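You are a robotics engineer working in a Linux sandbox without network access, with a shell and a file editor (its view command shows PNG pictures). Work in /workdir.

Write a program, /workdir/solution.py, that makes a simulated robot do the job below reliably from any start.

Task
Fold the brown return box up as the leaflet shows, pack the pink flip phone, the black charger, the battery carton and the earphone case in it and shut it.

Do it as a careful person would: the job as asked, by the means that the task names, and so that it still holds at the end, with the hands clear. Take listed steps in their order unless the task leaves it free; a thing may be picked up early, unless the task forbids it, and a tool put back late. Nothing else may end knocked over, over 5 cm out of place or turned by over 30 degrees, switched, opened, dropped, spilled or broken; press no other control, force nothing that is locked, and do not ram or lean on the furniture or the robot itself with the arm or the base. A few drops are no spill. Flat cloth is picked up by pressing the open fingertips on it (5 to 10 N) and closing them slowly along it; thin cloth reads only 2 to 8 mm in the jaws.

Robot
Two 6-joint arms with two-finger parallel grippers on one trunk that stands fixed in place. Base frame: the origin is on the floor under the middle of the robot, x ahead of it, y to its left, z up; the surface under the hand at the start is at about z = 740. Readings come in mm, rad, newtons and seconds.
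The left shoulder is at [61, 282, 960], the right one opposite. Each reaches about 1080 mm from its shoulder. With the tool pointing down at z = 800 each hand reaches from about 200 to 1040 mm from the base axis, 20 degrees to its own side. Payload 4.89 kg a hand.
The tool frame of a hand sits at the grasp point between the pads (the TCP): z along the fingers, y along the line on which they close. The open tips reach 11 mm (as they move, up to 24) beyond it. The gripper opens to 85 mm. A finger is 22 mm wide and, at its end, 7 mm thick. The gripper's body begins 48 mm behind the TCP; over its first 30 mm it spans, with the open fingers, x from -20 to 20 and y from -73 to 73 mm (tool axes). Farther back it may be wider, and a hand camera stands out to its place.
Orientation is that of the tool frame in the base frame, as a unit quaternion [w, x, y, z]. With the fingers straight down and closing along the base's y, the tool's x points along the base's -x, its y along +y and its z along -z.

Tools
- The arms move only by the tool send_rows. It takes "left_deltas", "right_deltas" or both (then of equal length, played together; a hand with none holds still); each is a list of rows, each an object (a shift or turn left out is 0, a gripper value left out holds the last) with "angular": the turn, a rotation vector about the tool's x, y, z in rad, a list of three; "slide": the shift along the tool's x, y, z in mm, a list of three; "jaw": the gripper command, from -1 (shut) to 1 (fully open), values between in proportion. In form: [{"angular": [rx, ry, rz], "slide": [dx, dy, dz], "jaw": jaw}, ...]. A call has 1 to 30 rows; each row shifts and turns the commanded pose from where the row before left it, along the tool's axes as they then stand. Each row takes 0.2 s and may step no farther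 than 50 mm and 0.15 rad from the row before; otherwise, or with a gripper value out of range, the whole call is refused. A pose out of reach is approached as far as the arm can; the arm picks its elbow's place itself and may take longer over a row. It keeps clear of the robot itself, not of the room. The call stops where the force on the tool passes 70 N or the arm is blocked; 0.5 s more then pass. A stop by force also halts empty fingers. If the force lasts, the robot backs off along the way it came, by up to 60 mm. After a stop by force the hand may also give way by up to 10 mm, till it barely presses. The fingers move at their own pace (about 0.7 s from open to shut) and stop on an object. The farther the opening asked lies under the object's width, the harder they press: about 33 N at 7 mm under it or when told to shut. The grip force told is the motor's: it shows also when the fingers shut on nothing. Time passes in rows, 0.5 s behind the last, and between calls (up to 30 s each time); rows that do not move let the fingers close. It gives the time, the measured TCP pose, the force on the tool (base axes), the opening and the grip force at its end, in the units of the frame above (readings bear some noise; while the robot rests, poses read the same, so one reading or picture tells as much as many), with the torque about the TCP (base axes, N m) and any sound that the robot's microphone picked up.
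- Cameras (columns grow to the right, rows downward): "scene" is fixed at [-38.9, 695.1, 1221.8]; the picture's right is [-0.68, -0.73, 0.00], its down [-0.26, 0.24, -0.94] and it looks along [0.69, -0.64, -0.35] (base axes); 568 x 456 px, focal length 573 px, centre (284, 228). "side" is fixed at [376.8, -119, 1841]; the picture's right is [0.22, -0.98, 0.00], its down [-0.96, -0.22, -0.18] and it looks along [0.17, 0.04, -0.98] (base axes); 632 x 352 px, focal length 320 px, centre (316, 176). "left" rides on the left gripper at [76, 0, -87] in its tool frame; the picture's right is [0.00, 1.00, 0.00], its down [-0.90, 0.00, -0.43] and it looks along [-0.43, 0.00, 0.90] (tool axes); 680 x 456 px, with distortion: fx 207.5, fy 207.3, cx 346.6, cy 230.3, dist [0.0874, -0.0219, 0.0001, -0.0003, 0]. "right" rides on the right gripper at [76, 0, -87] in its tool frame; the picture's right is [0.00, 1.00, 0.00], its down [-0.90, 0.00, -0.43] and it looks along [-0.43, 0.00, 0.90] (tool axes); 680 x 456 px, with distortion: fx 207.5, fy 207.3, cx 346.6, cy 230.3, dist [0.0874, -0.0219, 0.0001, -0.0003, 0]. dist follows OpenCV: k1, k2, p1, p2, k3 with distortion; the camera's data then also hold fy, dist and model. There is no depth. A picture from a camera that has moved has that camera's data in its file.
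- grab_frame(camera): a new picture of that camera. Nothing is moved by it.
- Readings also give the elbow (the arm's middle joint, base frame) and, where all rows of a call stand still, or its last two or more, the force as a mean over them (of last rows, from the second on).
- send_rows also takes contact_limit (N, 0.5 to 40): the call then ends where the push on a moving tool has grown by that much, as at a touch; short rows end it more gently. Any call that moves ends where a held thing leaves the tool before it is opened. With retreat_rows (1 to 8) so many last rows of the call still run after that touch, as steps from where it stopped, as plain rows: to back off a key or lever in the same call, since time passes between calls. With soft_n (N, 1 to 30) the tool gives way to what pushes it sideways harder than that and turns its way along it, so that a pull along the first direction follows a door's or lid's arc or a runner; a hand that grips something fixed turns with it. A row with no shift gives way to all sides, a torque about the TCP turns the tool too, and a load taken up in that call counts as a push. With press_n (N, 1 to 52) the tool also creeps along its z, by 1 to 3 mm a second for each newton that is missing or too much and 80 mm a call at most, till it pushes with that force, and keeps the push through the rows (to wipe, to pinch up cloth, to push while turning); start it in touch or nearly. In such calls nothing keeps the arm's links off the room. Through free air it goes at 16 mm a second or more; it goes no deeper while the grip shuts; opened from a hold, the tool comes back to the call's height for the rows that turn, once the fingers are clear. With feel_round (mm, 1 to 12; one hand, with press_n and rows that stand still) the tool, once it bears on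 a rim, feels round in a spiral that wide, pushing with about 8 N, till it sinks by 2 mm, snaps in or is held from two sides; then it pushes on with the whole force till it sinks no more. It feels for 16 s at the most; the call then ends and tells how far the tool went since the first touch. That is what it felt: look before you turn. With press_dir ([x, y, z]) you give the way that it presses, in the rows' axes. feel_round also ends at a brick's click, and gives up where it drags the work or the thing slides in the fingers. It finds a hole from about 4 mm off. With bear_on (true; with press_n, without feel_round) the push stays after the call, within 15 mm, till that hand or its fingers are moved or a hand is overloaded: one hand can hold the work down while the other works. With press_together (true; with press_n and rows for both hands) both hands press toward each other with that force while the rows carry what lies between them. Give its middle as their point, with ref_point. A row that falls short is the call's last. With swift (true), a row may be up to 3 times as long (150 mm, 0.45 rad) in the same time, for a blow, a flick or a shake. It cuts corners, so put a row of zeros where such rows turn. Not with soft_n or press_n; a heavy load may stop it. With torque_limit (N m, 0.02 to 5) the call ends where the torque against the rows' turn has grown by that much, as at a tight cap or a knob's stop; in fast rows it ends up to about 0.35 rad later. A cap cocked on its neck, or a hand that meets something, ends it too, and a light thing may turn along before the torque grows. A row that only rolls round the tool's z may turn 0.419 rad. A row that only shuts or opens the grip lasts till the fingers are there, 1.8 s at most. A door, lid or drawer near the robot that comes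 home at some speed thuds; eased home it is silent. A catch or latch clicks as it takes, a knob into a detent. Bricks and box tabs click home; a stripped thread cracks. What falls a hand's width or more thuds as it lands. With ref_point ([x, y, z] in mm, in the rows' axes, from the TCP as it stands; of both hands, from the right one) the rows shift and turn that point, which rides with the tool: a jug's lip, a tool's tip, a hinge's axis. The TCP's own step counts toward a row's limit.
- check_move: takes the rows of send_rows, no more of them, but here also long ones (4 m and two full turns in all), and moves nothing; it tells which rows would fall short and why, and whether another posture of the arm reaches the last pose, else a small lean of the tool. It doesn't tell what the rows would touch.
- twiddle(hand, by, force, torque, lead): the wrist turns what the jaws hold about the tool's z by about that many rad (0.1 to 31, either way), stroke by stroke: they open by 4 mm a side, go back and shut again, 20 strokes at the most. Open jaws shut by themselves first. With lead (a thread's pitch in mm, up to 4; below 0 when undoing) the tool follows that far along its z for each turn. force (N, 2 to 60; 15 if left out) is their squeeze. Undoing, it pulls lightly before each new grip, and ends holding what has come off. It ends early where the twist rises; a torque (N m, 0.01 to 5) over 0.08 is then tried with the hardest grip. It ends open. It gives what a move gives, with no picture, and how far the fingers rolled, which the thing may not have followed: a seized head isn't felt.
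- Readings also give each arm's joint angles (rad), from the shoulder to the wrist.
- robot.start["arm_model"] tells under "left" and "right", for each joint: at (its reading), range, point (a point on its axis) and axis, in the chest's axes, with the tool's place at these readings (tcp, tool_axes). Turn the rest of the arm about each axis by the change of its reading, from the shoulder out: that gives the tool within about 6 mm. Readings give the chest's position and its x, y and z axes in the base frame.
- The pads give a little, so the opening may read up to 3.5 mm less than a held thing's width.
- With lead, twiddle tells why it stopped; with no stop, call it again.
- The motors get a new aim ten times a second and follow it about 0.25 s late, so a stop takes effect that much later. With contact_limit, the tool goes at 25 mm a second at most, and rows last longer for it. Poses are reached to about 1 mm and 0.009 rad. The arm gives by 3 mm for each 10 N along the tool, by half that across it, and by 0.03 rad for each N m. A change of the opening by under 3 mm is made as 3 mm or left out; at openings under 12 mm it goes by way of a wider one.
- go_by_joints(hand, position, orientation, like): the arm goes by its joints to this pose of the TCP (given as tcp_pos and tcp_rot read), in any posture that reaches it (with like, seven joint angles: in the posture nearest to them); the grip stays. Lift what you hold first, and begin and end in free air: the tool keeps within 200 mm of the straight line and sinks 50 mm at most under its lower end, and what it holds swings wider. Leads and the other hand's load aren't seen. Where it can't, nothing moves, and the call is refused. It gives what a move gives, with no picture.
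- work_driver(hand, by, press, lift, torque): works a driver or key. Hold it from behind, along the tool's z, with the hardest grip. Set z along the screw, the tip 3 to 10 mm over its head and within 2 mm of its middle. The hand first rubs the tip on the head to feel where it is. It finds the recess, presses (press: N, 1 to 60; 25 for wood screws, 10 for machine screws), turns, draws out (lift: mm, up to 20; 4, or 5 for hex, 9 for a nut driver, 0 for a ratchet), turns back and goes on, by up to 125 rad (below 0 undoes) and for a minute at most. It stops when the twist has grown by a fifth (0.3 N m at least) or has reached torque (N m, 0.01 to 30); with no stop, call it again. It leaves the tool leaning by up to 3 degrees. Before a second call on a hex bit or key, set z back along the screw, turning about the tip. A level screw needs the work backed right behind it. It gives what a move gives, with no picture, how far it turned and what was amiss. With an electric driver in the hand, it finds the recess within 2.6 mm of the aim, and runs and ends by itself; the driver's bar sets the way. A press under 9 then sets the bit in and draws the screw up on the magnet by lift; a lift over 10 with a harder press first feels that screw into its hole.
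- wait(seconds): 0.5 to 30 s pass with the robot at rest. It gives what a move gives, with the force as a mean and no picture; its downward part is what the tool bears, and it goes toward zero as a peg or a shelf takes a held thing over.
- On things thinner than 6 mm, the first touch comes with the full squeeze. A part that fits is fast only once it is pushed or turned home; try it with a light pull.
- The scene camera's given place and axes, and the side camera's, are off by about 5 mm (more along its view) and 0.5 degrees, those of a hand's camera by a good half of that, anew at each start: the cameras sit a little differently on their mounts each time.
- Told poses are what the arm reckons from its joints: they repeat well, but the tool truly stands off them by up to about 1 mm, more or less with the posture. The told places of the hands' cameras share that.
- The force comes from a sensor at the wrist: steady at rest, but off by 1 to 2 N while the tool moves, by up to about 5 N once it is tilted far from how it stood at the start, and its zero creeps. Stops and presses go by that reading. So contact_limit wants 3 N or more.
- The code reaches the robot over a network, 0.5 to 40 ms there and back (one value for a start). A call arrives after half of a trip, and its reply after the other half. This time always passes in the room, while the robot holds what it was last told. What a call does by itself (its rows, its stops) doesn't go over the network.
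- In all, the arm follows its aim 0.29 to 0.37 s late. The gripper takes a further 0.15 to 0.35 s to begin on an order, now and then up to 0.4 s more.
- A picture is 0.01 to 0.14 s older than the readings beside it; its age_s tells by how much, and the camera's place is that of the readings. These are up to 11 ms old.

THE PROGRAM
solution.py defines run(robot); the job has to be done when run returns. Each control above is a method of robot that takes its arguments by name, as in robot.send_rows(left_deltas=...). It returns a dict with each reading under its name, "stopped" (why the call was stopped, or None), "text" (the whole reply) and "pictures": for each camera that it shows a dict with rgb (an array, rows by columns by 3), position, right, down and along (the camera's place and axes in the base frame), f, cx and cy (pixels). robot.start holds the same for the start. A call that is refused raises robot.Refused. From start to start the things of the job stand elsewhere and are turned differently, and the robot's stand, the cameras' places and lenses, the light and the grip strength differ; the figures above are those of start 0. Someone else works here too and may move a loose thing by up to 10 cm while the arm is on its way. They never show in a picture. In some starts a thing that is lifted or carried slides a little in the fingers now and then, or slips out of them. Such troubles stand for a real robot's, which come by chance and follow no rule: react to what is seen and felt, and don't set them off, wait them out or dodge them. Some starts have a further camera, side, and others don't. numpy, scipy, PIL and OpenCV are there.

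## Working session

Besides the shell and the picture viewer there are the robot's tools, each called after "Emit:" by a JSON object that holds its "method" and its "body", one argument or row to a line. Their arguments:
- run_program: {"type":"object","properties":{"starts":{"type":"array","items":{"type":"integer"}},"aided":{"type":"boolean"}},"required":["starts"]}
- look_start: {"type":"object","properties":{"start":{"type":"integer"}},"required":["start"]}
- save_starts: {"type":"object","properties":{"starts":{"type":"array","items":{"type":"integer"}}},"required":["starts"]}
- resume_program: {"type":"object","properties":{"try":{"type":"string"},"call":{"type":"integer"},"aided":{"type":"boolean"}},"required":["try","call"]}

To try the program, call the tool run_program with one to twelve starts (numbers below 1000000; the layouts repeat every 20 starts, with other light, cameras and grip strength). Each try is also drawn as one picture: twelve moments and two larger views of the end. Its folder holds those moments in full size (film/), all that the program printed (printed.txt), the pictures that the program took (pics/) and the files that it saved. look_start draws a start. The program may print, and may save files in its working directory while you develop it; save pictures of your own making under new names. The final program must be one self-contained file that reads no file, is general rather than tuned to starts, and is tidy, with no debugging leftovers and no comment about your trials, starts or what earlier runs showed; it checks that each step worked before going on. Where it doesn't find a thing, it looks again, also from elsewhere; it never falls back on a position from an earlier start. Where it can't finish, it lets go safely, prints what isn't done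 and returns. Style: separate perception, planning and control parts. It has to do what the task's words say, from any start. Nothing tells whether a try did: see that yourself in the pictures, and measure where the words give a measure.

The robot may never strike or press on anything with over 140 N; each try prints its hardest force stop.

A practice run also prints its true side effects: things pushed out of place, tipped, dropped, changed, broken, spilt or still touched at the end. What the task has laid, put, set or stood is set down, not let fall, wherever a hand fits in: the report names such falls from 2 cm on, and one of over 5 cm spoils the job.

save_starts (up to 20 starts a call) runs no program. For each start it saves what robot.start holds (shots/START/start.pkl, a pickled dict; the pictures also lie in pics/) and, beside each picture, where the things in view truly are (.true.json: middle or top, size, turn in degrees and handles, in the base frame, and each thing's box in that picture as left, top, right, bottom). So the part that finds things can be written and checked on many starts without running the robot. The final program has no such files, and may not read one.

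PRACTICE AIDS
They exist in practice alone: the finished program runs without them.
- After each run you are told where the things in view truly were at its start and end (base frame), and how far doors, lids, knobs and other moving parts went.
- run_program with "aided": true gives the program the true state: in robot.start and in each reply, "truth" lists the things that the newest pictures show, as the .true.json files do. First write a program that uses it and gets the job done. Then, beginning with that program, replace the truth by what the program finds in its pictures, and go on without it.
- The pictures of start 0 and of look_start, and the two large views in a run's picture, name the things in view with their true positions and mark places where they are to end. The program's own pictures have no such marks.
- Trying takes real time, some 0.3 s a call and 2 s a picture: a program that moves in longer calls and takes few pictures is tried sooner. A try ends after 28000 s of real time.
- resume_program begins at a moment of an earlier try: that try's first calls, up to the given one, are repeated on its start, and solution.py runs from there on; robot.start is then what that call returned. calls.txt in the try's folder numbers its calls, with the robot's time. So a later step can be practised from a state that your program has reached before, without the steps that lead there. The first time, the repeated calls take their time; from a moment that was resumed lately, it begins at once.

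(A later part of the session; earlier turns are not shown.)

View /workdir/w/a.png

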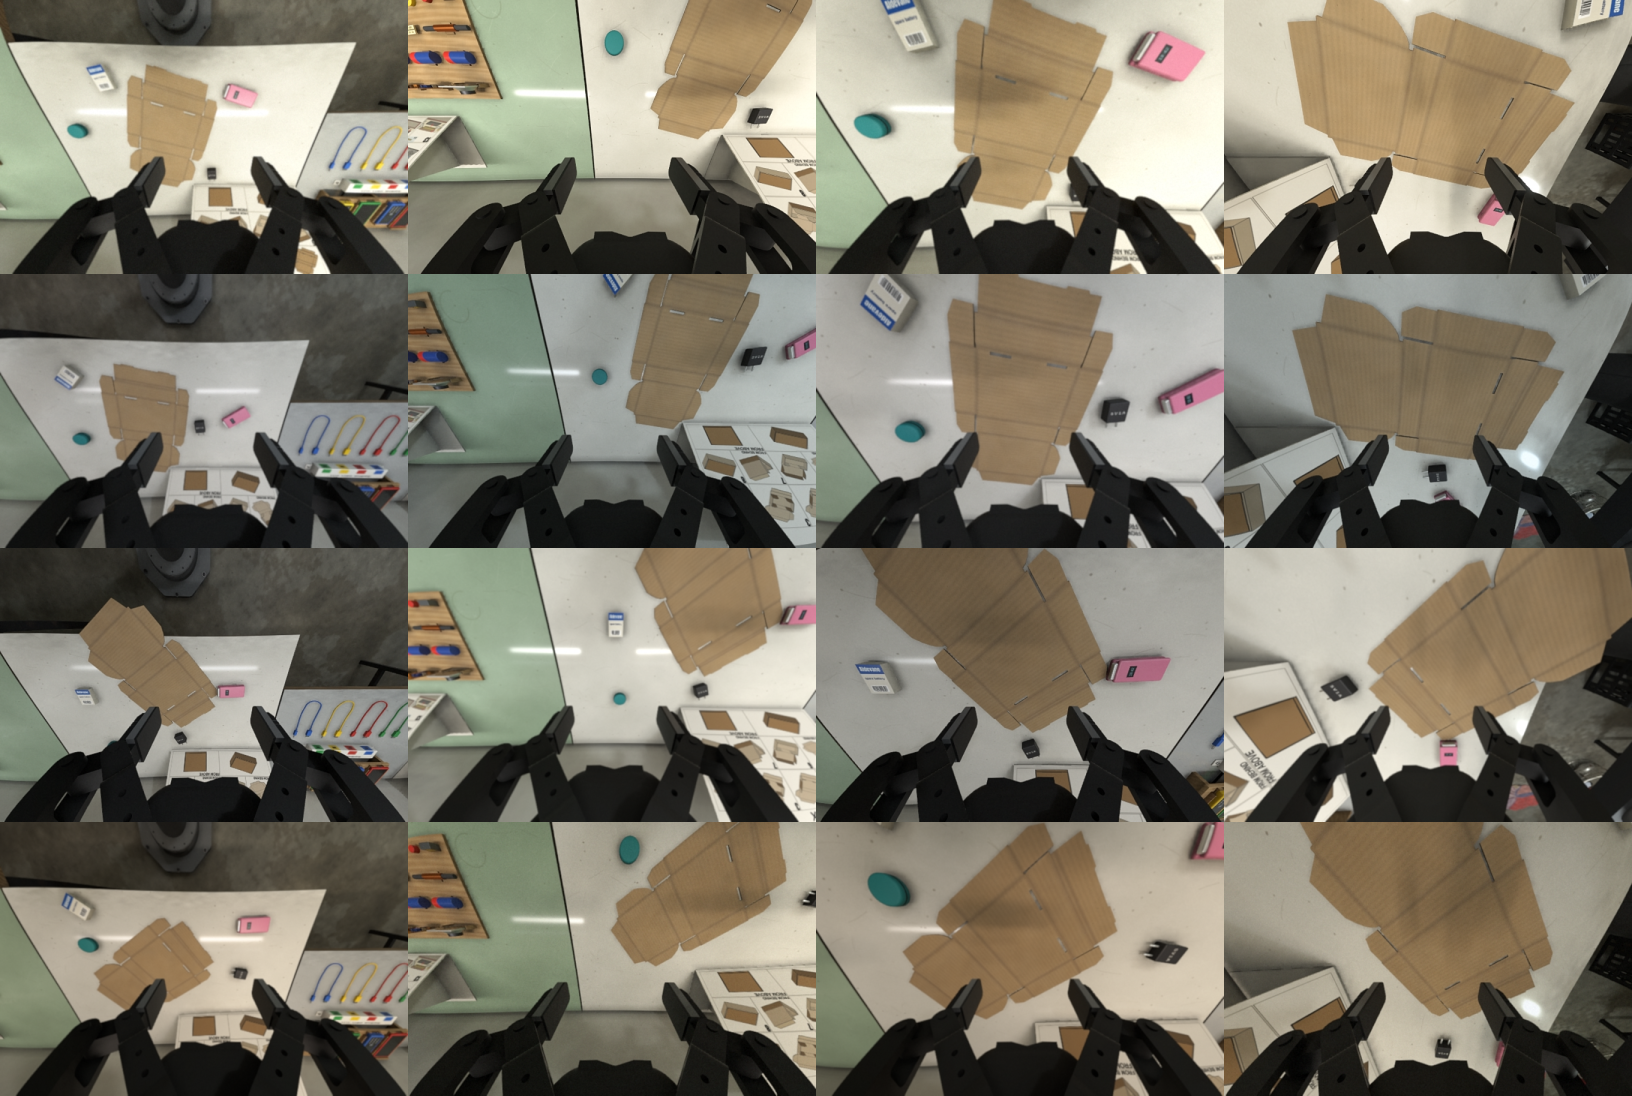

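```bash
cd /workdir; ls; ls w; ls runs | tail -20; cat w/lib0.py; cat w/steps.py
```

```text
pics
runs
shots
solution.py
start0
w
a.png
dump.py
dump2.py
e1.py
e10.py
e11.py
e12.py
e13.py
e14.py
e15.py
e16.py
e2.py
e3.py
e4.py
e4b.py
e5.py
e6.py
e7.py
e8.py
e9.py
kin.py
lib0.py
m0.png
m1.png
show.sh
steps.py
t1.py
t2.py
t3.py
t4.py
t5.py
vis.py
022_start9
023_start9
024_start9
025_start9
026_start9
027_start21
027_start22
027_start23
027_start24
027_start25
027_start26
028_start9
029_start9
030_start14
030_start19
030_start36
030_start41
030_start47
030_start52
030_start8
import numpy as np, cv2, os, pickle, json, time
from scipy.spatial.transform import Rotation as Rot
np.set_printoptions(precision=1,suppress=True,linewidth=200)
def quat_R(q): return Rot.from_quat([q[1],q[2],q[3],q[0]]).as_matrix()
def R_quat(R):
    q=Rot.from_matrix(R).as_quat(); return [float(q[3]),float(q[0]),float(q[1]),float(q[2])]
def unit(v): v=np.array(v,float); return v/np.linalg.norm(v)
def rot(axis,deg): return Rot.from_rotvec(unit(axis)*np.radians(deg)).as_matrix()
DOWN=np.diag([-1.,1.,-1.])
X_,Y_,Z_=np.eye(3)
def A(*a): return np.array(a,float)
def tool(cam,lean=None,deg=0):
    """fingers down, camera side toward cam (2d), wrist leaning toward lean by deg"""
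    x=unit([cam[0],cam[1],0]); z=-Z_; R=np.stack([x,np.cross(z,x),z],1)
    if deg: R=rot(np.cross(Z_,unit([lean[0],lean[1],0])),deg)@R
    return R
def jaw_for(gap): return float(np.clip(gap/85*2-1,-1,1))
def reach(gap): return float(np.interp(gap,[0,20,40,60,85],[24,23.5,21.5,18,11]))
class Bot:
    def __init__(s,robot):
        s.r=robot; s.last=robot.start; s.cmd={}; s.o=np.zeros(3); s.B=np.eye(3); s.v=True
        for h in('left','right'): s.sync(h)
    def frame(s,x,y,yaw): s.o=A(x,y,740); s.B=rot(Z_,yaw)
    def sync(s,h): s.cmd[h]=s.pose(h)
    def pose(s,h): return np.array(s.last[h+'_tcp_pos'],float),quat_R(s.last[h+'_tcp_rot'])
    def at(s,h,off=(0,0,24)):
        p,R=s.pose(h); return s.B.T@(p+R@A(*off)-s.o)
    def force(s,h): return s.B.T@A(*s.last[h+'_force'])
    def plan(s,h,way,off,step):
        """way: list of (p,R[,jaw]) of tool point off, in the frame"""
        p0,R0=s.cmd[h]; out=[]; off=A(*off)
        for w in way:
            R1=R0 if w[1] is None else s.B@w[1]; q0=p0+R0@off; q1=s.o+s.B@A(*w[0])
            rv=Rot.from_matrix(R0.T@R1).as_rotvec()
            n=int(max(1,np.ceil((np.linalg.norm(q1-q0)+np.linalg.norm(rv)*np.linalg.norm(off))/step),np.ceil(np.linalg.norm(rv)/0.14)))
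            d=(q1-q0)/n
            if out and np.linalg.norm(d-dl)>14: out+=[out[-1]]*(1 if np.linalg.norm(d-dl)<35 else 2)
            dl=d
            for i in range(1,n+1):
                R=R0@Rot.from_rotvec(rv*i/n).as_matrix()
                out.append((q0+(q1-q0)*i/n-R@off,R,w[2] if len(w)>2 else None))
            p0,R0=out[-1][:2]
        return out
    def play(s,plans,tag='',**kw):
        n=max(map(len,plans.values()))
        for h,pl in plans.items(): pl+= [pl[-1]]*(n-len(pl))
        for i in range(0,n,30):
            args={}
            for h,pl in plans.items():
                p0,R0=s.cmd[h]; rows=[]
                for p,R,j in pl[i:i+30]:
                    r={'slide':(R0.T@(p-p0)).tolist(),'angular':Rot.from_matrix(R0.T@R).as_rotvec().tolist()}
                    if j is not None: r['jaw']=jaw_for(j)
                    rows.append(r); p0,R0=p,R
                args[h+'_deltas']=rows; s.cmd[h]=(p0,R0)
            s.last=s.r.send_rows(**args,**kw)
            extra=[l for l in s.last['text'].split('\n') if l.split(':')[0] not in s.last or l.startswith('sound')]
            if extra: print('   >>',' | '.join(extra)[:400])
            if s.last['stopped'] or 'press_n' in kw:
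                for h in plans: s.sync(h)
            if s.last['stopped']: break
        if s.v:
            for h in plans:
                if tag: print(f'{tag} {h[0]}',s.at(h),'e',s.B.T@(s.pose(h)[0]-s.cmd[h][0]),'F',s.force(h),'g',s.last[h+'_finger_gap'])
        return s.last
    def go(s,h,*way,off=(0,0,24),step=45,tag='',**kw): return s.play({h:s.plan(h,way,off,step)},tag,**kw)
    def both(s,L,R,off=(0,0,24),step=45,tag='',**kw): return s.play({'left':s.plan('left',L,off,step),'right':s.plan('right',R,off,step)},tag,**kw)
    def jaw(s,h,gap):
        s.last=s.r.send_rows(**{h+'_deltas':[{'jaw':jaw_for(gap)}]}); return s.last[h+'_finger_gap']
    def wait(s,t): s.last=s.r.wait(seconds=t)
    def snap(s,cam,name=None):
        r=s.r.grab_frame(camera=cam); p=r['pictures'][cam]
        if name: pickle.dump(p,open(name+'.pkl','wb'))
        if 'truth' in r: s.truth=r['truth']
        return p
    def angles(s,*cams):
        T={}
        for t in s.last.get('truth',[]): T[t['name']]=t
        for c in cams:
            s.snap(c)
            for t in s.truth: T[t['name']]=t
        b=T.get('brown return box')
        print('  ANG',s.last['t'],' '.join(''.join(w[0] for w in n[17:].split())+'=%.0f'%t['now'] for n,t in sorted(T.items()) if 'now' in t and abs(t['now'])>0.5),b and (s.B.T@(A(*b['centre'])-s.o),b['yaw'],b['tilt']))
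        return T
def retruth(b):
    for t in b.last.get('truth',[])+getattr(b,'truth',[]):
        if t['name']=='brown return box':
            b.frame(t['centre'][0],t['centre'][1],t['yaw']); print('frame',t['centre'],t['yaw']); return
HAND={-1:'left',1:'right'}
TH=1.25
def cs(a): a=np.radians(a); return np.cos(a),np.sin(a)
def hold(b,s,x,y,cam=None,gap=40,lean=10,depth=11,z0=70):
    h=HAND[s]; cam=cam or [s,0]; R=tool(cam,cam,lean); off=(0,0,reach(gap))
    z=2.5+11*np.sin(np.radians(lean))
    b.go(h,((x,y,z0),R,gap),off=off); b.go(h,((x,y,z+4),R),off=off,step=18)
    b.go(h,((x,y,z-depth),R),off=off,step=5,tag='hold')
def raise_panel(b,h,hinge,out,width,fold,dwell,r=None,R=None,half=11,z0=70):
    """hinge: xy on crease, out: unit xy from crease to the free edge"""
    out=A(out[0],out[1],0); H=A(hinge[0],hinge[1],0)
    R=tool(out,-out,4); off=(-11,0,24.2)
    r=r or width-9
    def P(u,z): return (H+out*u+Z_*z,R,0)
    def edge(a,pre,drop):
        c,s=cs(a); return P(width*c+TH*s-pre,TH+width*s-TH*c-drop)
    def face(a):
        c,s=cs(a); return P(r*c+TH*s,TH+r*s-TH*c)
    b.go(h,P(width+6,z0),off=off); b.go(h,P(width+6,6),off=off,step=18)
    deg=lambda z: np.degrees(np.arcsin(z/width))
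    pre=5.5
    b.go(h,P(width+5,-0.5),P(width-pre,-0.5),step=4,tag='edge',off=off)
    b.go(h,*[edge(deg(z),pre,0.5) for z in (1,2,3,4,5.2,6.4,7.5)],P(width+2,6),P(width+2,-0.5),P(width+2,-0.5),P(width-2,-0.5),P(width-pre,-0.5),P(width-pre,-0.5),
        *[edge(deg(z+2.5),pre,3) for z in (1.5,3,5,7,9,11.5,14,16.5)],step=12,off=off,tag='lift')
    b.go(h,P(width+2,12),P(width+2,2),P(width+2,2),
         edge(14,2,8),*[edge(a,3,7) for a in (18,24,31,40,50,60,70)],*[face(a) for a in np.linspace(85,fold,int((fold-85)/12)+2)],step=12,tag='fold',off=off)
    aim=fold
    for k in range(dwell):
        q=b.at(h,off)-H; got=np.degrees(np.arctan2(q[2]-TH,q@out)+np.arcsin(TH/r)); print('got %.1f aim %.1f'%(got,aim),b.force(h))
        aim+=np.clip(fold-got,-2,7); b.go(h,face(aim),face(aim),off=off,step=3)
    b.angles()
    b.go(h,*[face(a) for a in np.linspace(fold,95,3)[1:]],P(width*0.6,z0),step=25,off=off)
def ear(b,s,e,g_end=13,dwell=3):
    h=HAND[s]; R=tool([0,-1]); RL=tool([0,-1],[s,0],18); r=38; z=14; G=50; off=(0,0,22)
    def C(xp,y,zz=z,g=G): return ((s*(xp+g/2),e*y,zz),R,g)
    def L(xp,y,zz=10): return ((s*xp,e*y,zz),RL,0)
    def P(psi):
        c,sn=cs(psi); return C(95-r*sn,63.5+r*c,z,g=G if psi<=90 else 102-(95-r*sn))
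    b.go(h,L(140,97,76),off=off)
    b.go(h,L(140,97),off=off,step=18)
    b.go(h,L(115,99),L(100,100),L(85,99),L(72,95),off=off,step=8,tag='cross')
    b.angles()
    b.go(h,C(66,92,g=25),*[P(a) for a in (55,70,85,100,115,130)],C(71,30,g=32),C(72,23,g=28),C(93.5-g_end,23,g=g_end),*[C(93.5-g_end,23,g=g_end)]*dwell,off=off,step=15,tag='ear')
    b.angles()
    b.go(h,*[C(74,23,g=21)]*2,C(74,8,g=21),C(74,-8,g=21),C(74,-8,g=21),C(74,-8,74,g=21),off=off,step=20)
    b.angles()
def up(b,h,z=90):
    p=b.at(h); b.go(h,((p[0],p[1],z),None))
def front_up(b,h='left',x=0,dwell=2):
    width=90.5; out=A(0,-1,0); H=A(x,-66.5,0)
    R=tool(out,-out,4); off=(-11,0,24.2); r=83
    def P(u,z): return (H+out*u+Z_*z,R,0)
    def edge(a,pre,drop):
        c,s=cs(a); return P(width*c+TH*s-pre,TH+width*s-TH*c-drop)
    def face(a):
        c,s=cs(a); return P(r*c+TH*s,TH+r*s-TH*c)
    def top(phi,r=33):
        c,s=cs(phi); c1,s1=cs(phi/2); return P(-(7*s1+r*s-TH*c),44.75+7*c1+r*c+TH*s)
    b.go(h,P(width+6,70),off=off); b.go(h,P(width+6,6),off=off,step=18)
    deg=lambda z: np.degrees(np.arcsin(z/width))
    pre=5
    b.go(h,P(width+5,-0.5),P(width-pre,-0.5),step=4,tag='edge',off=off)
    b.go(h,*[edge(deg(z),pre,0.5) for z in (1,2,3,4,5.2,6.4,7.5)],P(width+2,6),P(width+2,-0.5),P(width+2,-0.5),P(width-2,-0.5),P(width-pre,-0.5),P(width-pre,-0.5),
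        *[edge(deg(z+2.5),pre,3) for z in (1.5,3,5,7,9,11.5,14,16.5)],step=12,off=off,tag='lift')
    b.angles(); retruth(b)
    b.go(h,*[edge(a,4,4) for a in (15,19,24)],*[edge(a,3,7) for a in (31,40,50,60,70)],step=12,tag='fold',off=off)
    b.angles()
    b.go(h,face(80),face(90),top(20),top(45),step=12,tag='fold',off=off)
    b.angles()
    b.go(h,top(65),top(85),step=12,tag='fold',off=off)
    b.angles()
    b.wait(dwell)
    b.go(h,top(60),top(30),P(10,100),P(40,110),step=25,off=off)
    b.angles()
def roll(b,h='left',x=-10):
    def G(L,T,g=None):
        L=A(*L);T=A(*T); d=L-T; gap=np.linalg.norm(d); lam=np.degrees(np.arctan2(d[1],d[0])); m=(L+T)/2
        R=tool([-1,0],[0,-1],lam); return (A(x,m[0],m[1])-R[:,2]*reach(gap),R,gap if g is None else g)
    o=(0,0,0)
    b.go(h,G((-115,110),(-165,92)),off=o); b.go(h,G((-115,70),(-165,52)),off=o,step=20,tag='r0')
    b.go(h,G((-75,77),(-125,59)),G((-52,73),(-102,55)),off=o,step=14,tag='r1'); b.angles()
    b.go(h,G((-38,62),(-88,44)),G((-32,52),(-82,34)),off=o,step=12,tag='r2'); b.angles()
    b.go(h,G((-32,49),(-69,35)),G((-33,40),(-69,27)),off=o,step=6,tag='r3'); b.angles()
    b.go(h,G((-33,30),(-68.5,20)),G((-35,20),(-68.5,14)),off=o,step=6,tag='r4'); b.angles()
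    b.go(h,G((-38,12),(-68.5,9)),G((-41,6.5),(-68.5,6.5)),off=o,step=4,tag='r5'); b.angles()
    for y in(-45,-49,-53,-57):
        b.go(h,G((y,6),(-68,6)),G((y,6),(-68,6)),off=o,step=6,tag='r6'); b.angles()
    b.go(h,*[G((-58,6),(-68,6),6)]*5,off=o,step=6,tag='r7'); b.angles()
    b.wait(2); b.angles()
    b.jaw(h,20); b.angles()
    b.go(h,G((-53,90),(-73,90)),off=o,step=25); b.angles()
def chain(bw,l,r=123,n=0):
    c,s=cs(bw); c2,s2=cs(bw+l); return 66.5+43*c+r*c2+n*s2, TH+43*s+r*s2-n*c2
def hold_front(b,h='left',x=-20):
    R=tool([0,-1],[0,-1],25); off=(-11,0,19.1)
    b.go(h,((x,-62,90),R,60),off=off); b.go(h,((x,-62,54),R),step=15,off=off); b.go(h,((x,-62,39),R),step=4,off=off,tag='front')
def lid_up(b,h='right',wing=69):
    H=A(0,66.5,TH); c,s=cs(wing); R0=tool([0,-1],[1,0],90-wing)
    def W(d,a,g):
        Q=rot(X_,a); return (H+Q@(A(87.5+d*c,190,TH+d*s)-H),Q@R0,g)
    b.go(h,W(75,0,24)); b.go(h,W(14,0,24),step=15); b.jaw(h,0); b.go(h,W(14,0,0),tag='wing'); b.angles()
    b.go(h,*[W(14,a,0) for a in range(5,56,5)],step=15,tag='lift'); b.angles()
    b.wait(2); b.jaw(h,30); b.go(h,W(60,55,30),step=20); b.angles()
    R=tool([0,-1],[1,0],50); off=(11,7*np.sign(R[2,1]),24.2)
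    def rod(bw,l,r,x=76.5,lean=50):
        y,z=chain(bw,l,r,TH); return ((x,y,z-14.6*max(cs(bw+l)[0],0)),tool([0,-1],[1,0],lean),0)
    b.go(h,((135,178,90),R,0),((125,178,14),R,0),off=off,step=25)
    b.go(h,((76.5,178,14),R,0),off=off,step=12,tag='under'); b.angles()
    b.go(h,*[rod(bw,l,r) for bw,l,r in((20,0,80),(30,1,78),(40,3,75),(50,5,70))],off=off,step=12,tag='rod'); b.angles()
    b.go(h,*[rod(bw,l,r) for bw,l,r in((60,7,65),(70,9,60),(80,11,55),(90,13,50))],off=off,step=12,tag='rod'); b.angles()
    b.wait(3)
def lid_down(b,h='right'):
    R=tool([0,-1],[1,0],50); off=(11,7*np.sign(R[2,1]),24.2)
    def rod(bw,l,r,x=60,lean=30):
        y,z=chain(bw,l,r,TH); return ((x,y,z),tool([0,-1],[1,0],lean),0)
    b.go(h,rod(90,20,65,72,45),rod(90,30,80,65,40),off=off,step=12,tag='rod'); b.angles()
    off=(11,-off[1],24.2)
    for l,r in ((40,90),(50,100),(58,100),(66,100),(74,100),(80,100),(85,100),(90,100),(95,100)):
        r=b.go(h,rod(90,l,r),off=off,step=8,tag='shut%d'%l); b.angles()
        if np.linalg.norm(b.force(h))>25: break
    b.wait(4); b.angles()
    b.go(h,((60,-33,55),None),((60,-33,70),None),((90,0,150),None),off=off,step=12); b.angles()
def corner(R,d,z=24.2):
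    """fingertip corner of the closed jaws that leads in direction d"""
    v=R.T@A(*d); return (11*np.sign(v[0]),7*np.sign(v[1]),z)
def get(T,n): return T['brown return box '+n]['now']
def squeeze(b,bw0,l0,S=92,D=20,w=100):
    Rs={s:rot(Z_,-s*25)@tool([0,-1],[s,0],50) for s in(-1,1)}
    offs={s:corner(Rs[s],(-s,0,0)) for s in(-1,1)}
    def move(way,step,tag):
        b.play({HAND[s]:b.plan(HAND[s],[((s*x,*chain(bw,l,S,-D)),Rs[s],0) if z is None else ((s*x,chain(bw,l,S,-D)[0],z),Rs[s],0) for x,bw,l,z in way],offs[s],step) for s in(-1,1)},tag); b.angles()
    xi=88.75+D*cs(w)[0]
    move([(135,bw0,l0,170),(125,bw0,l0,None)],40,'out')
    move([(100,bw0,l0,None)],8,'in'); move([(xi,bw0,l0,None)],5,'in')
    for bw,l in((62,18),(72,28),(82,36),(90,42),(92,48),(92,54),(92,60),(92,66),(92,70)):
        move([(xi,bw,l,None)],8,'c%d'%l)
    b.wait(2)
    move([(95,92,70,None)],3,'rel'); move([(130,92,70,100)],20,'rel')
def pinch_front(b,x=-55,lean=35):
    R=tool([-1,0],[-1,0],lean); off=(0,0,24)
    b.go('left',((x-20,-63,85),R,30),off=off); b.go('left',((x,-63,34),R),step=15,off=off); b.jaw('left',0); b.go('left',((x,-63,34),R),off=off,tag='pinch')
def unpinch(b,x=-55):
    b.jaw('left',28); b.go('left',((x-45,-66,70),None),((x-70,-110,90),None),step=20)
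def flap_tip(bw,l,f,n=0):
    y,z=chain(bw,l); c,s=cs(bw+l+f); return y+34.5*c+n*s,z+34.5*s-n*c
def back_finger(b,way,x=15,step=12,tag='r2'):
    """way: (y,z,lean,gap) of the front finger's outer tip edge"""
    pts=[]
    for y,z,lam,g in way:
        R=tool([1,0],[0,1],lam); pts.append((A(x,y,z)-R@A(0,g/2+7,reach(g)),R,g))
    b.go('right',*pts,off=(0,0,0),step=step,tag=tag); b.angles()
def behind(bw,l,f=50,lam=10):
    yc,zc=chain(bw,l,123,TH); yt,zt=flap_tip(bw,l,f,TH); z=max(zc-14,3)
    k=np.tan(np.radians(lam-9))
    return max(yc-k*(zc-z),yt-k*(zt-z)),z,lam,0
def on_lid(bw,l,S,lam,g): return (*chain(bw,l,S,TH),lam,g)
def raise_back(b):
    y,z,_,_=behind(0,0)
    back_finger(b,[(y+15,70,10,0)],step=40); back_finger(b,[(y+15,12,10,0)],step=18)
    for seg in([(0,0),(4,3),(8,7),(13,12)],[(20,17),(28,22),(36,26)],[(48,30),(60,32),(70,33)]):
        back_finger(b,[behind(*a) for a in seg])
    back_finger(b,[on_lid(80,33,108,12,0),on_lid(92,33,105,12,0)]); b.wait(3)
    back_finger(b,[on_lid(70,25,108,12,0),(190,125,5,0),(205,115,5,0)],step=25)
def shut(b):
    back_finger(b,[(170,230,10,0),(220,160,10,0),(220,92,10,0)],step=35)
    back_finger(b,[(184,92,12,0),(150,115,14,0),(110,131,14,0)])
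    back_finger(b,[on_lid(91,5,95,14,0),on_lid(91,20,92,15,20),on_lid(91,35,88,18,45)])
    back_finger(b,[on_lid(91,46,82,23,66)],step=8)
    back_finger(b,[on_lid(91,52,78,25,66),on_lid(91,58,74,27,66)],step=6)
    unpinch(b); b.angles()
    def both(th):
        y,z=chain(90,90-th,70,TH); d=A(68.2-y,z-38); return y,z,np.degrees(np.arctan2(d[1],d[0])),66
    back_finger(b,[both(27),both(22)],step=6)
    R=tool([0,-1],[0,-1],10); off=(-11,0,24.2)
    def push(f,th=22):
        y,z=flap_tip(90,90-th,f,TH); z1=max(z-12,49); return ((-15,y+(z-z1)*0.176,z1),R,0)
    b.go('left',((-15,-105,80),R,0),((-15,-88,66),R,0),off=off,step=25); b.angles()
    b.go('left',*[push(f) for f in(45,55,65,75)],off=off,step=6,tag='tuck'); b.angles()
    b.go('left',*[push(f) for f in(85,93,100)],off=off,step=5,tag='tuck'); b.angles()
    for th in(18,14,10): back_finger(b,[both(th)],step=4)
    b.go('left',((-15,-75,55),R,0),((-60,-120,100),R,0),off=off,step=15); b.angles()
    for th in(6,3,0,-2,-4): back_finger(b,[both(th)],step=4)
    b.wait(5); b.angles()
    y,z,lam,g=both(0); back_finger(b,[(y+3,z+3,lam,g),(y+6,z+60,lam,g)],step=10)
```

```bash
cd /workdir; for f in e8 e9 e14 e15 e16 vis; do echo "#### $f"; cat w/$f.py; done; cat w/show.sh; nproc; free -g
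```

```text
#### e8
def run(robot):
    b=Bot(robot); b.frame(629,-100,-83)
    b.both([((-150,0,120),tool([-1,0]),0)],[((45,0,120),tool([1,0],[1,0],10),40)])
    hold(b,1,45,0)
    raise_panel(b,'left',(-91.5,0),(-1,0),43,151,5)
    b.angles()
    up(b,'right'); b.go('right',((150,0,90),tool([1,0]),0))
    hold(b,-1,-45,0)
    b.angles('right')
    raise_panel(b,'right',(91.5,0),(1,0),43,151,5)
    b.angles('right')
    ear(b,1,-1); ear(b,1,1)
    up(b,'left'); b.go('left',((-130,0,90),tool([0,-1]),50))
    hold(b,1,45,0)
    b.angles('left')
    ear(b,-1,1); ear(b,-1,-1)
    up(b,'right'); b.go('left',((-60,-130,90),tool([0,-1]),0))
    hold(b,1,25,25,cam=[1,1],lean=20)
    b.angles('left','side')
#### e9
def run(robot):
    b=Bot(robot); b.frame(634,-101,-83)
    b.angles('left')
    R=tool([-1,0])
    b.go('left',((-10,-61,70),R,0),((-10,-61,52),R,0),step=15)
    for z in (46,43,40,37,34):
        r=b.go('left',((-10,-61,z),R,0),step=3,tag='p'); b.angles()
    print(r['text']); print(r.keys())
    b.go('left',((-10,-61,90),R,0),step=15); b.angles()
    up(b,'right',120); b.go('right',((150,50,150),tool([1,0]),85))
    b.go('left',((0,-110,70),tool([0,1]),85)); b.snap('left','a'); b.angles('left')
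    b.go('left',((0,-70,60),tool([0,1]),85)); b.snap('left','b'); b.angles('left')
    b.go('left',((0,-70,200),tool([0,1]),85)); b.snap('left','c'); b.angles('left')
#### e14
def run(robot):
    b=Bot(robot); b.frame(633.6,-101,-83); b.v=False
    b.both([((-150,172,120),tool([-1,0]),0)],[((35,172,120),tool([1,0],[1,0],10),40)])
    hold(b,1,35,172)
    raise_panel(b,'left',(-87.5,185),(-1,0),35,156,5)
    b.angles('left')
    up(b,'right'); b.go('right',((150,172,90),tool([1,0]),0))
    hold(b,-1,-35,172)
    raise_panel(b,'right',(87.5,185),(1,0),35,156,5)
    b.angles('right')
    up(b,'left'); hold(b,-1,-35,150,cam=[-1,-1],lean=20)
    b.go('right',((30,275,90),tool([0,1]),0))
    raise_panel(b,'right',(15,232.5),(0,1),34.5,96,0)
    b.angles('right','side'); retruth(b)
    up(b,'left'); b.v=True
    pinch_front(b)
    b.go('left',((-55,-63-60,34),None),step=15); b.angles('side','left'); retruth(b)
    raise_back(b); b.angles('side','scene'); retruth(b)
    shut(b)
    b.angles('side','scene'); b.wait(10); b.angles('side','left','right'); b.wait(30); b.angles('side','left','right')
#### e15
def run(robot):
    b=Bot(robot); b.frame(572,-103,-85)
    b.go('right',((140,200,120),tool([1,0])))
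    lid_up(b,wing=91)
    p=b.at('right'); b.go('right',((p[0]+45,p[1]+20,p[2]),None),step=15); b.go('right',((120,150,230),tool([1,0])))
    b.angles('side','scene'); retruth(b)
    shut(b)
    b.angles('side','scene'); b.wait(10); b.angles('side','left','right'); b.wait(30); b.angles('side','left','right')
#### e16
def keep(b,h,name):
    p=b.snap(h); p=dict(p); p['gap']=b.last[h+'_finger_gap']; p['tcp']=b.pose(h); p['hand']=h; p['truth']=b.truth
    pickle.dump(p,open(name+'.pkl','wb'))
def find(b,name):
    for c in ('side','scene'):
        try: b.snap(c)
        except Exception: continue
        for t in b.truth:
            if t['name']==name: return t
def run(robot):
    b=Bot(robot); b.v=False; O=(0,0,0); R=DOWN
    for k,x in enumerate((470,700)):
        b.both([((x,200,1050),R,85)],[((x,-200,1050),R,85)],off=O)
        keep(b,'left',f'sl{k}'); keep(b,'right',f'sr{k}')
    t=find(b,'brown return box'); c=A(*t['centre'][:2],0); yaw=t['yaw']
    for s,h in HAND.items():
        for k,(cam,d,z) in enumerate((([-1,0],(0,0),900),([0,-s],(50,-s*10),880),([0,s],(40,s*10),940))):
            b.go(h,(c+A(d[0],d[1],z),tool(cam),85),off=O); keep(b,h,f'c{h[0]}{k}')
        b.go(h,((600,-s*300,1000),DOWN),off=O)
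    for n,h in(('pink flip phone','left'),('black charger','left'),('battery carton','right'),('earphone case','right')):
        t=find(b,n)
        if t is None: continue
        p=A(*t['centre'][:2],0)
        b.go(h,(p+A(50,0,880),DOWN),off=O); keep(b,h,'i'+n[:3]+'0')
        b.go(h,(p+A(0,0,820),DOWN),off=O); keep(b,h,'i'+n[:3]+'1')
    b.both([((600,250,900),DOWN,0)],[((600,-250,900),DOWN,0)],off=O)
    d=(-90-yaw+180)%360-180; n=int(np.ceil(abs(d)/55))
    for k in range(n):
        def P(s,a,z): return (c+rot(Z_,a)@A(0,-s*85,z),DOWN,0)
        a0,a1=-d/n/2,d/n/2
        b.both([P(-1,a0,780)],[P(1,a0,780)]); b.both([P(-1,a0,746),P(-1,a0,746)],[P(1,a0,746),P(1,a0,746)],step=15); b.both([P(-1,a0,739)],[P(1,a0,739)],step=4)
        f0=(b.force('left')[2],b.force('right')[2])
        b.both([P(-1,a,739) for a in np.linspace(a0,a1,7)],[P(1,a,739) for a in np.linspace(a0,a1,7)],step=12)
        f1=(b.force('left'),b.force('right'))
        b.both([P(-1,a1,780)],[P(1,a1,780)],step=20)
        t=find(b,'brown return box'); print(round(yaw+d/n*(k+1)),t and (t['yaw'],A(*t['centre'])-c),np.round(f0),*f1)
#### vis
import numpy as np, cv2, pickle, json
from PIL import Image
def load(path):
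    if path.endswith('.pkl'): return pickle.load(open(path,'rb'))
    d=json.load(open(path.replace('.png','.json'))); d={k:(np.array(v) if isinstance(v,list) else v) for k,v in d.items()}
    d['rgb']=np.array(Image.open(path).convert('RGB')); return d
def proj(c,P):
    P=np.asarray(P,float); d=P-c['position']
    z=d@c['along']; x=d@c['right']/z; y=d@c['down']/z
    if c.get('dist') is not None:
        k1,k2,p1,p2,k3=c['dist']; r2=x*x+y*y; k=1+k1*r2+k2*r2*r2+k3*r2**3
        bad=r2>3.2
        x,y=x*k+2*p1*x*y+p2*(r2+2*x*x), y*k+p1*(r2+2*y*y)+2*p2*x*y
        z=np.where(bad,-1,z)
    u=c['cx']+c['f']*x; v=c['cy']+c.get('fy',c['f'])*y
    return np.stack([np.where(z>0,u,-1e4),np.where(z>0,v,-1e4)],-1)
def ortho(c,o,ex,ey,xr,yr,res,off=0.5):
    xs=np.arange(xr[0],xr[1],res); ys=np.arange(yr[1],yr[0],-res)
    X,Y=np.meshgrid(xs,ys); P=np.array(o)+X[...,None]*np.array(ex)+Y[...,None]*np.array(ey)
    uv=(proj(c,P)-off).astype(np.float32)
    return cv2.remap(c['rgb'],uv[...,0],uv[...,1],cv2.INTER_CUBIC)
d=$(ls -d /workdir/runs/* | tail -1); echo $d; cat $d/printed.txt | grep -v '^got' | sed -E 's/ (fw|iw|lfe|rfe|wt|ls|rs|lbe|rbe)=(88|89|90|91|92)//g; s/array//; s/ +/ /g' | cut -c1-130
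2
               total        used        free      shared  buff/cache   available
Mem:               3           0           3           0           0           3
Swap:              0           0           0
```

View /workdir/start0/pics/000_scene.png

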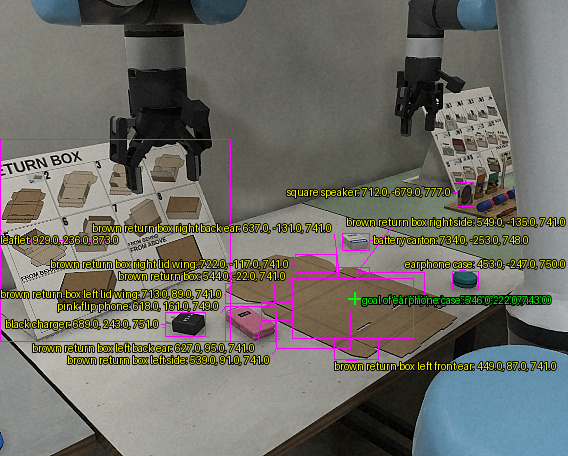

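```bash
cd /workdir; ls runs/029_start9 runs/029_start9/film; ls runs/030_start19; cat shots/0/pics/*side*.true.json | head -80; cat w/kin.py
```

```text
runs/029_start9:
calls.txt
film
film.png
pics
printed.txt
solution.py

runs/029_start9/film:
00_195s.png
01_206s.png
02_230s.png
03_242s.png
04_256s.png
05_287s.png
06_304s.png
07_326s.png
08_346s.png
09_364s.png
10_407s.png
11_408s.png
calls.txt
cl0.pkl
cl1.pkl
cl2.pkl
cr0.pkl
cr1.pkl
cr2.pkl
film
film.png
ibat0.pkl
ibat1.pkl
ibla0.pkl
ibla1.pkl
iear0.pkl
iear1.pkl
ipin0.pkl
ipin1.pkl
pics
printed.txt
sl0.pkl
sl1.pkl
solution.py
sr0.pkl
sr1.pkl
{"time_s": 0.0, "things": [{"name": "brown return box", "centre": [544.0, -22.0, 741.0], "size": [183.0, 133.0, 3.0], "yaw": -87.0, "tilt": 0, "foot_top_z": [740.0, 743.0], "box": [269, 157, 328, 203]}, {"name": "pink flip phone", "centre": [618.0, 161.0, 749.0], "size": [44.0, 93.0, 18.0], "yaw": -96.0, "tilt": 0, "foot_top_z": [740.0, 758.0], "box": [242, 134, 263, 162]}, {"name": "brown return box inside", "top": [546.0, -22.0, 743.0], "size": [156.0, 96.0], "yaw": -87.0}, {"name": "black charger", "centre": [689.0, 243.0, 751.0], "size": [36.0, 60.0, 22.0], "yaw": 116.0, "tilt": 0, "foot_top_z": [740.0, 762.0], "box": [229, 116, 242, 134]}, {"name": "battery carton", "centre": [734.0, -253.0, 748.0], "size": [40.0, 58.0, 17.0], "yaw": 64.0, "tilt": 0, "foot_top_z": [740.0, 757.0], "box": [365, 132, 384, 152]}, {"name": "earphone case", "centre": [453.0, -247.0, 750.0], "size": [46.0, 46.0, 20.0], "yaw": 161.0, "tilt": 0, "foot_top_z": [740.0, 760.0], "box": [351, 213, 365, 227]}, {"name": "brown return box left back ear", "centre": [627.0, 95.0, 741.0], "handles": [[645.0, 87.0, 741.0]], "moves": "turns", "axis": [0.04, -1.0, 0.0], "pivot": [602.0, 94.0, 741.0], "now": 0.0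, "shut_open": [90.0, 0.0], "box": [265, 143, 278, 158]}, {"name": "leaflet", "centre": [929.0, 236.0, 873.0], "size": [420.0, 193.0, 265.0], "yaw": -86.0, "tilt": 0, "foot_top_z": [740.0, 1005.0], "box": [173, 0, 314, 97]}, {"name": "brown return box left lid wing", "centre": [713.0, 89.0, 741.0], "handles": [[722.0, 100.0, 741.0]], "moves": "turns", "axis": [1.0, 0.04, 0.0], "pivot": [711.0, 72.0, 741.0], "now": 0.0, "shut_open": [90.0, 0.0], "box": [273, 115, 286, 144]}, {"name": "brown return box left side", "centre": [539.0, 91.0, 741.0], "moves": "turns", "axis": [1.0, 0.04, 0.0], "pivot": [540.0, 69.0, 741.0], "now": 0.0, "shut_open": [90.0, 0.0], "box": [257, 156, 276, 193]}, {"name": "brown return box right back ear", "centre": [637.0, -131.0, 741.0], "handles": [[654.0, -126.0, 741.0]], "moves": "turns", "axis": [0.04, -1.0, 0.0], "pivot": [612.0, -133.0, 741.0], "now": 0.0, "shut_open": [90.0, 0.0], "box": [329, 153, 341, 169]}, {"name": "brown return box right lid wing", "centre": [722.0, -117.0, 741.0], "handles": [[732.0, -128.0, 741.0]], "moves": "turns", "axis": [-1.0, -0.04, 0.0], "pivot": [719.0, -101.0, 741.0], "now": 0.0, "shut_open": [90.0, 0.0], "box": [329, 123, 343, 152]}, {"name": "brown return box right side", "centre": [549.0, -135.0, 741.0], "moves": "turns", "axis": [-1.0, -0.04, 0.0], "pivot": [548.0, -114.0, 741.0], "now": 0.0, "shut_open": [90.0, 0.0], "box": [322, 167, 340, 205]}, {"name": "square speaker", "centre": [712.0, -679.0, 777.0], "size": [58.0, 21.0, 58.0], "yaw": -90.0, "tilt": 1, "foot_top_z": [748.0, 806.0]}, {"name": "brown return box left front ear", "centre": [449.0, 87.0, 741.0], "handles": [[428.0, 77.0, 741.0]], "moves": "turns", "axis": [-0.04, 1.0, 0.0], "pivot": [476.0, 89.0, 741.0], "now": -0.0, "shut_open": [90.0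, 0.0], "box": [255, 191, 268, 209]}, {"name": "blue pin plug", "centre": [750.0, 559.0, 744.0], "size": [9.0, 9.0, 46.0], "yaw": -90.0, "tilt": 90, "foot_top_z": [740.0, 749.0]}]}import numpy as np, pickle
from scipy.spatial.transform import Rotation as Rot
S0=pickle.load(open('/workdir/shots/0/start.pkl','rb')); AM=S0['arm_model']; CH=np.array([0,0,960.])
J=[0,1,3,4,5,6]
def fk(h,q):
    m=AM[h]; R=np.eye(3); t=np.zeros(3); pts=[];axs=[]
    for k,j in enumerate(J):
        p=np.array(m['point'][j])+CH; a=np.array(m['axis'][j]); a=a/np.linalg.norm(a)
        pts.append(R@p+t); axs.append(R@a)
        r=Rot.from_rotvec(a*(q[k]-m['at'][j])).as_matrix()
        t=t+R@(p-r@p); R=R@r
    return R@(np.array(m['tcp'])+CH)+t, R@np.array(m['tool_axes']).T, np.array(pts), np.array(axs)
def home(h): return np.array([AM[h]['at'][j] for j in J])
def ik(h,p,R,q=None):
    q=home(h) if q is None else q.copy()
    for it in range(300):
        p0,R0,pts,axs=fk(h,q)
        e=np.r_[(p-p0)/300,Rot.from_matrix(R@R0.T).as_rotvec()]
        if np.linalg.norm(e)<1e-4: break
        e*=min(1,0.15/np.linalg.norm(e))
        Jm=np.vstack([np.cross(axs,p0-pts).T/300,axs.T])
        q+=Jm.T@np.linalg.solve(Jm@Jm.T+1e-4*np.eye(6),e)
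    return q,np.linalg.norm(e)<1e-3
def seg(a,b,r,n=None):
    n=n or max(2,int(np.linalg.norm(np.subtract(b,a))/r*2)+1)
    return np.c_[np.linspace(a,b,n),np.full(n,r)]
def reach(gap): return 11.2+np.sqrt(57.5**2-(gap/2-5.7)**2)-44
def grip(gap):
    z=reach(gap); g=gap/2; S=[]
    ph=0.8*(1-gap/85); dy=30.6+31.5*np.cos(ph)+3.76*np.sin(ph); dz=54.9+31.5*np.sin(ph)-3.76*np.cos(ph)-138.4
    for s in(1,-1):
        for x in(-7.5,0,7.5):
            S.append(seg((x,s*(g+3.5),z-3.5),(x,s*(g+3.5),z-38),3.5))
            S.append(seg((x,s*(g+5),z-12),(x,s*(g+9),z-38),4))
            S.append(seg((x,s*(g+7.5),z-44.5),(x,s*(g+25.5),z-51),6))
            S.append(seg((x,s*(g+25.5),z-51),(x,s*dy,dz),6))
            S.append(seg((x,s*30.6,-83.5),(x,s*dy,dz),6))
        for x in(-13.5,0,13.5): S.append(seg((x,s*(g+7.5),z-44.5),(x,s*13.2,-77.5),6))
    S.append(seg((0,0,-105),(0,0,-150),38))
    S.append(seg((84,-8,-104),(84,8,-104),24)); S.append(seg((30,0,-112),(80,0,-112),9))
    return np.vstack(S)
def spheres(h,q,gap=0):
    p,R,pts,ax=fk(h,q); G=grip(gap); G[:,:3]=G[:,:3]@R.T+p
    z=R[:,2]; c3=p-242*z; c2=pts[4]; c1=pts[3]
    u=(c3-c2)/np.linalg.norm(c3-c2); v=(c2-c1)/np.linalg.norm(c2-c1)
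    A=[seg(c3-20*z,c3+80*z,41),seg(c2-10*u,c3+10*u,41),seg(c1-20*v,c2,41),seg(pts[2],c1,39),seg(pts[2]+20*v,pts[2]+140*v,56),seg(pts[1],pts[2]+131*v,51)]
    return G,np.vstack(A)
def dist(a,b): return (np.linalg.norm(a[:,None,:3]-b[None,:,:3],axis=2)-a[:,None,3]-b[None,:,3]).min()
def pair(o,B,L,Rr):
    out=[];S=[]
    for h,(tip,R,gap) in(('left',L),('right',Rr)):
        R=B@R; p=o+B@np.array(tip,float)-R[:,2]*reach(gap); q,ok=ik(h,p,R); G,A=spheres(h,q,gap); S.append((G,A))
        out.append(f'{h[0]} ok={ok} q={np.round(q,2)} camz={(G[-20:,2]-G[-20:,3]).min()-740:.0f} armz={(A[:,2]-A[:,3]).min()-740:.0f}')
    return f'gg={dist(S[0][0],S[1][0]):.0f} all={dist(np.vstack(S[0]),np.vstack(S[1])):.0f} | '+' | '.join(out)
```

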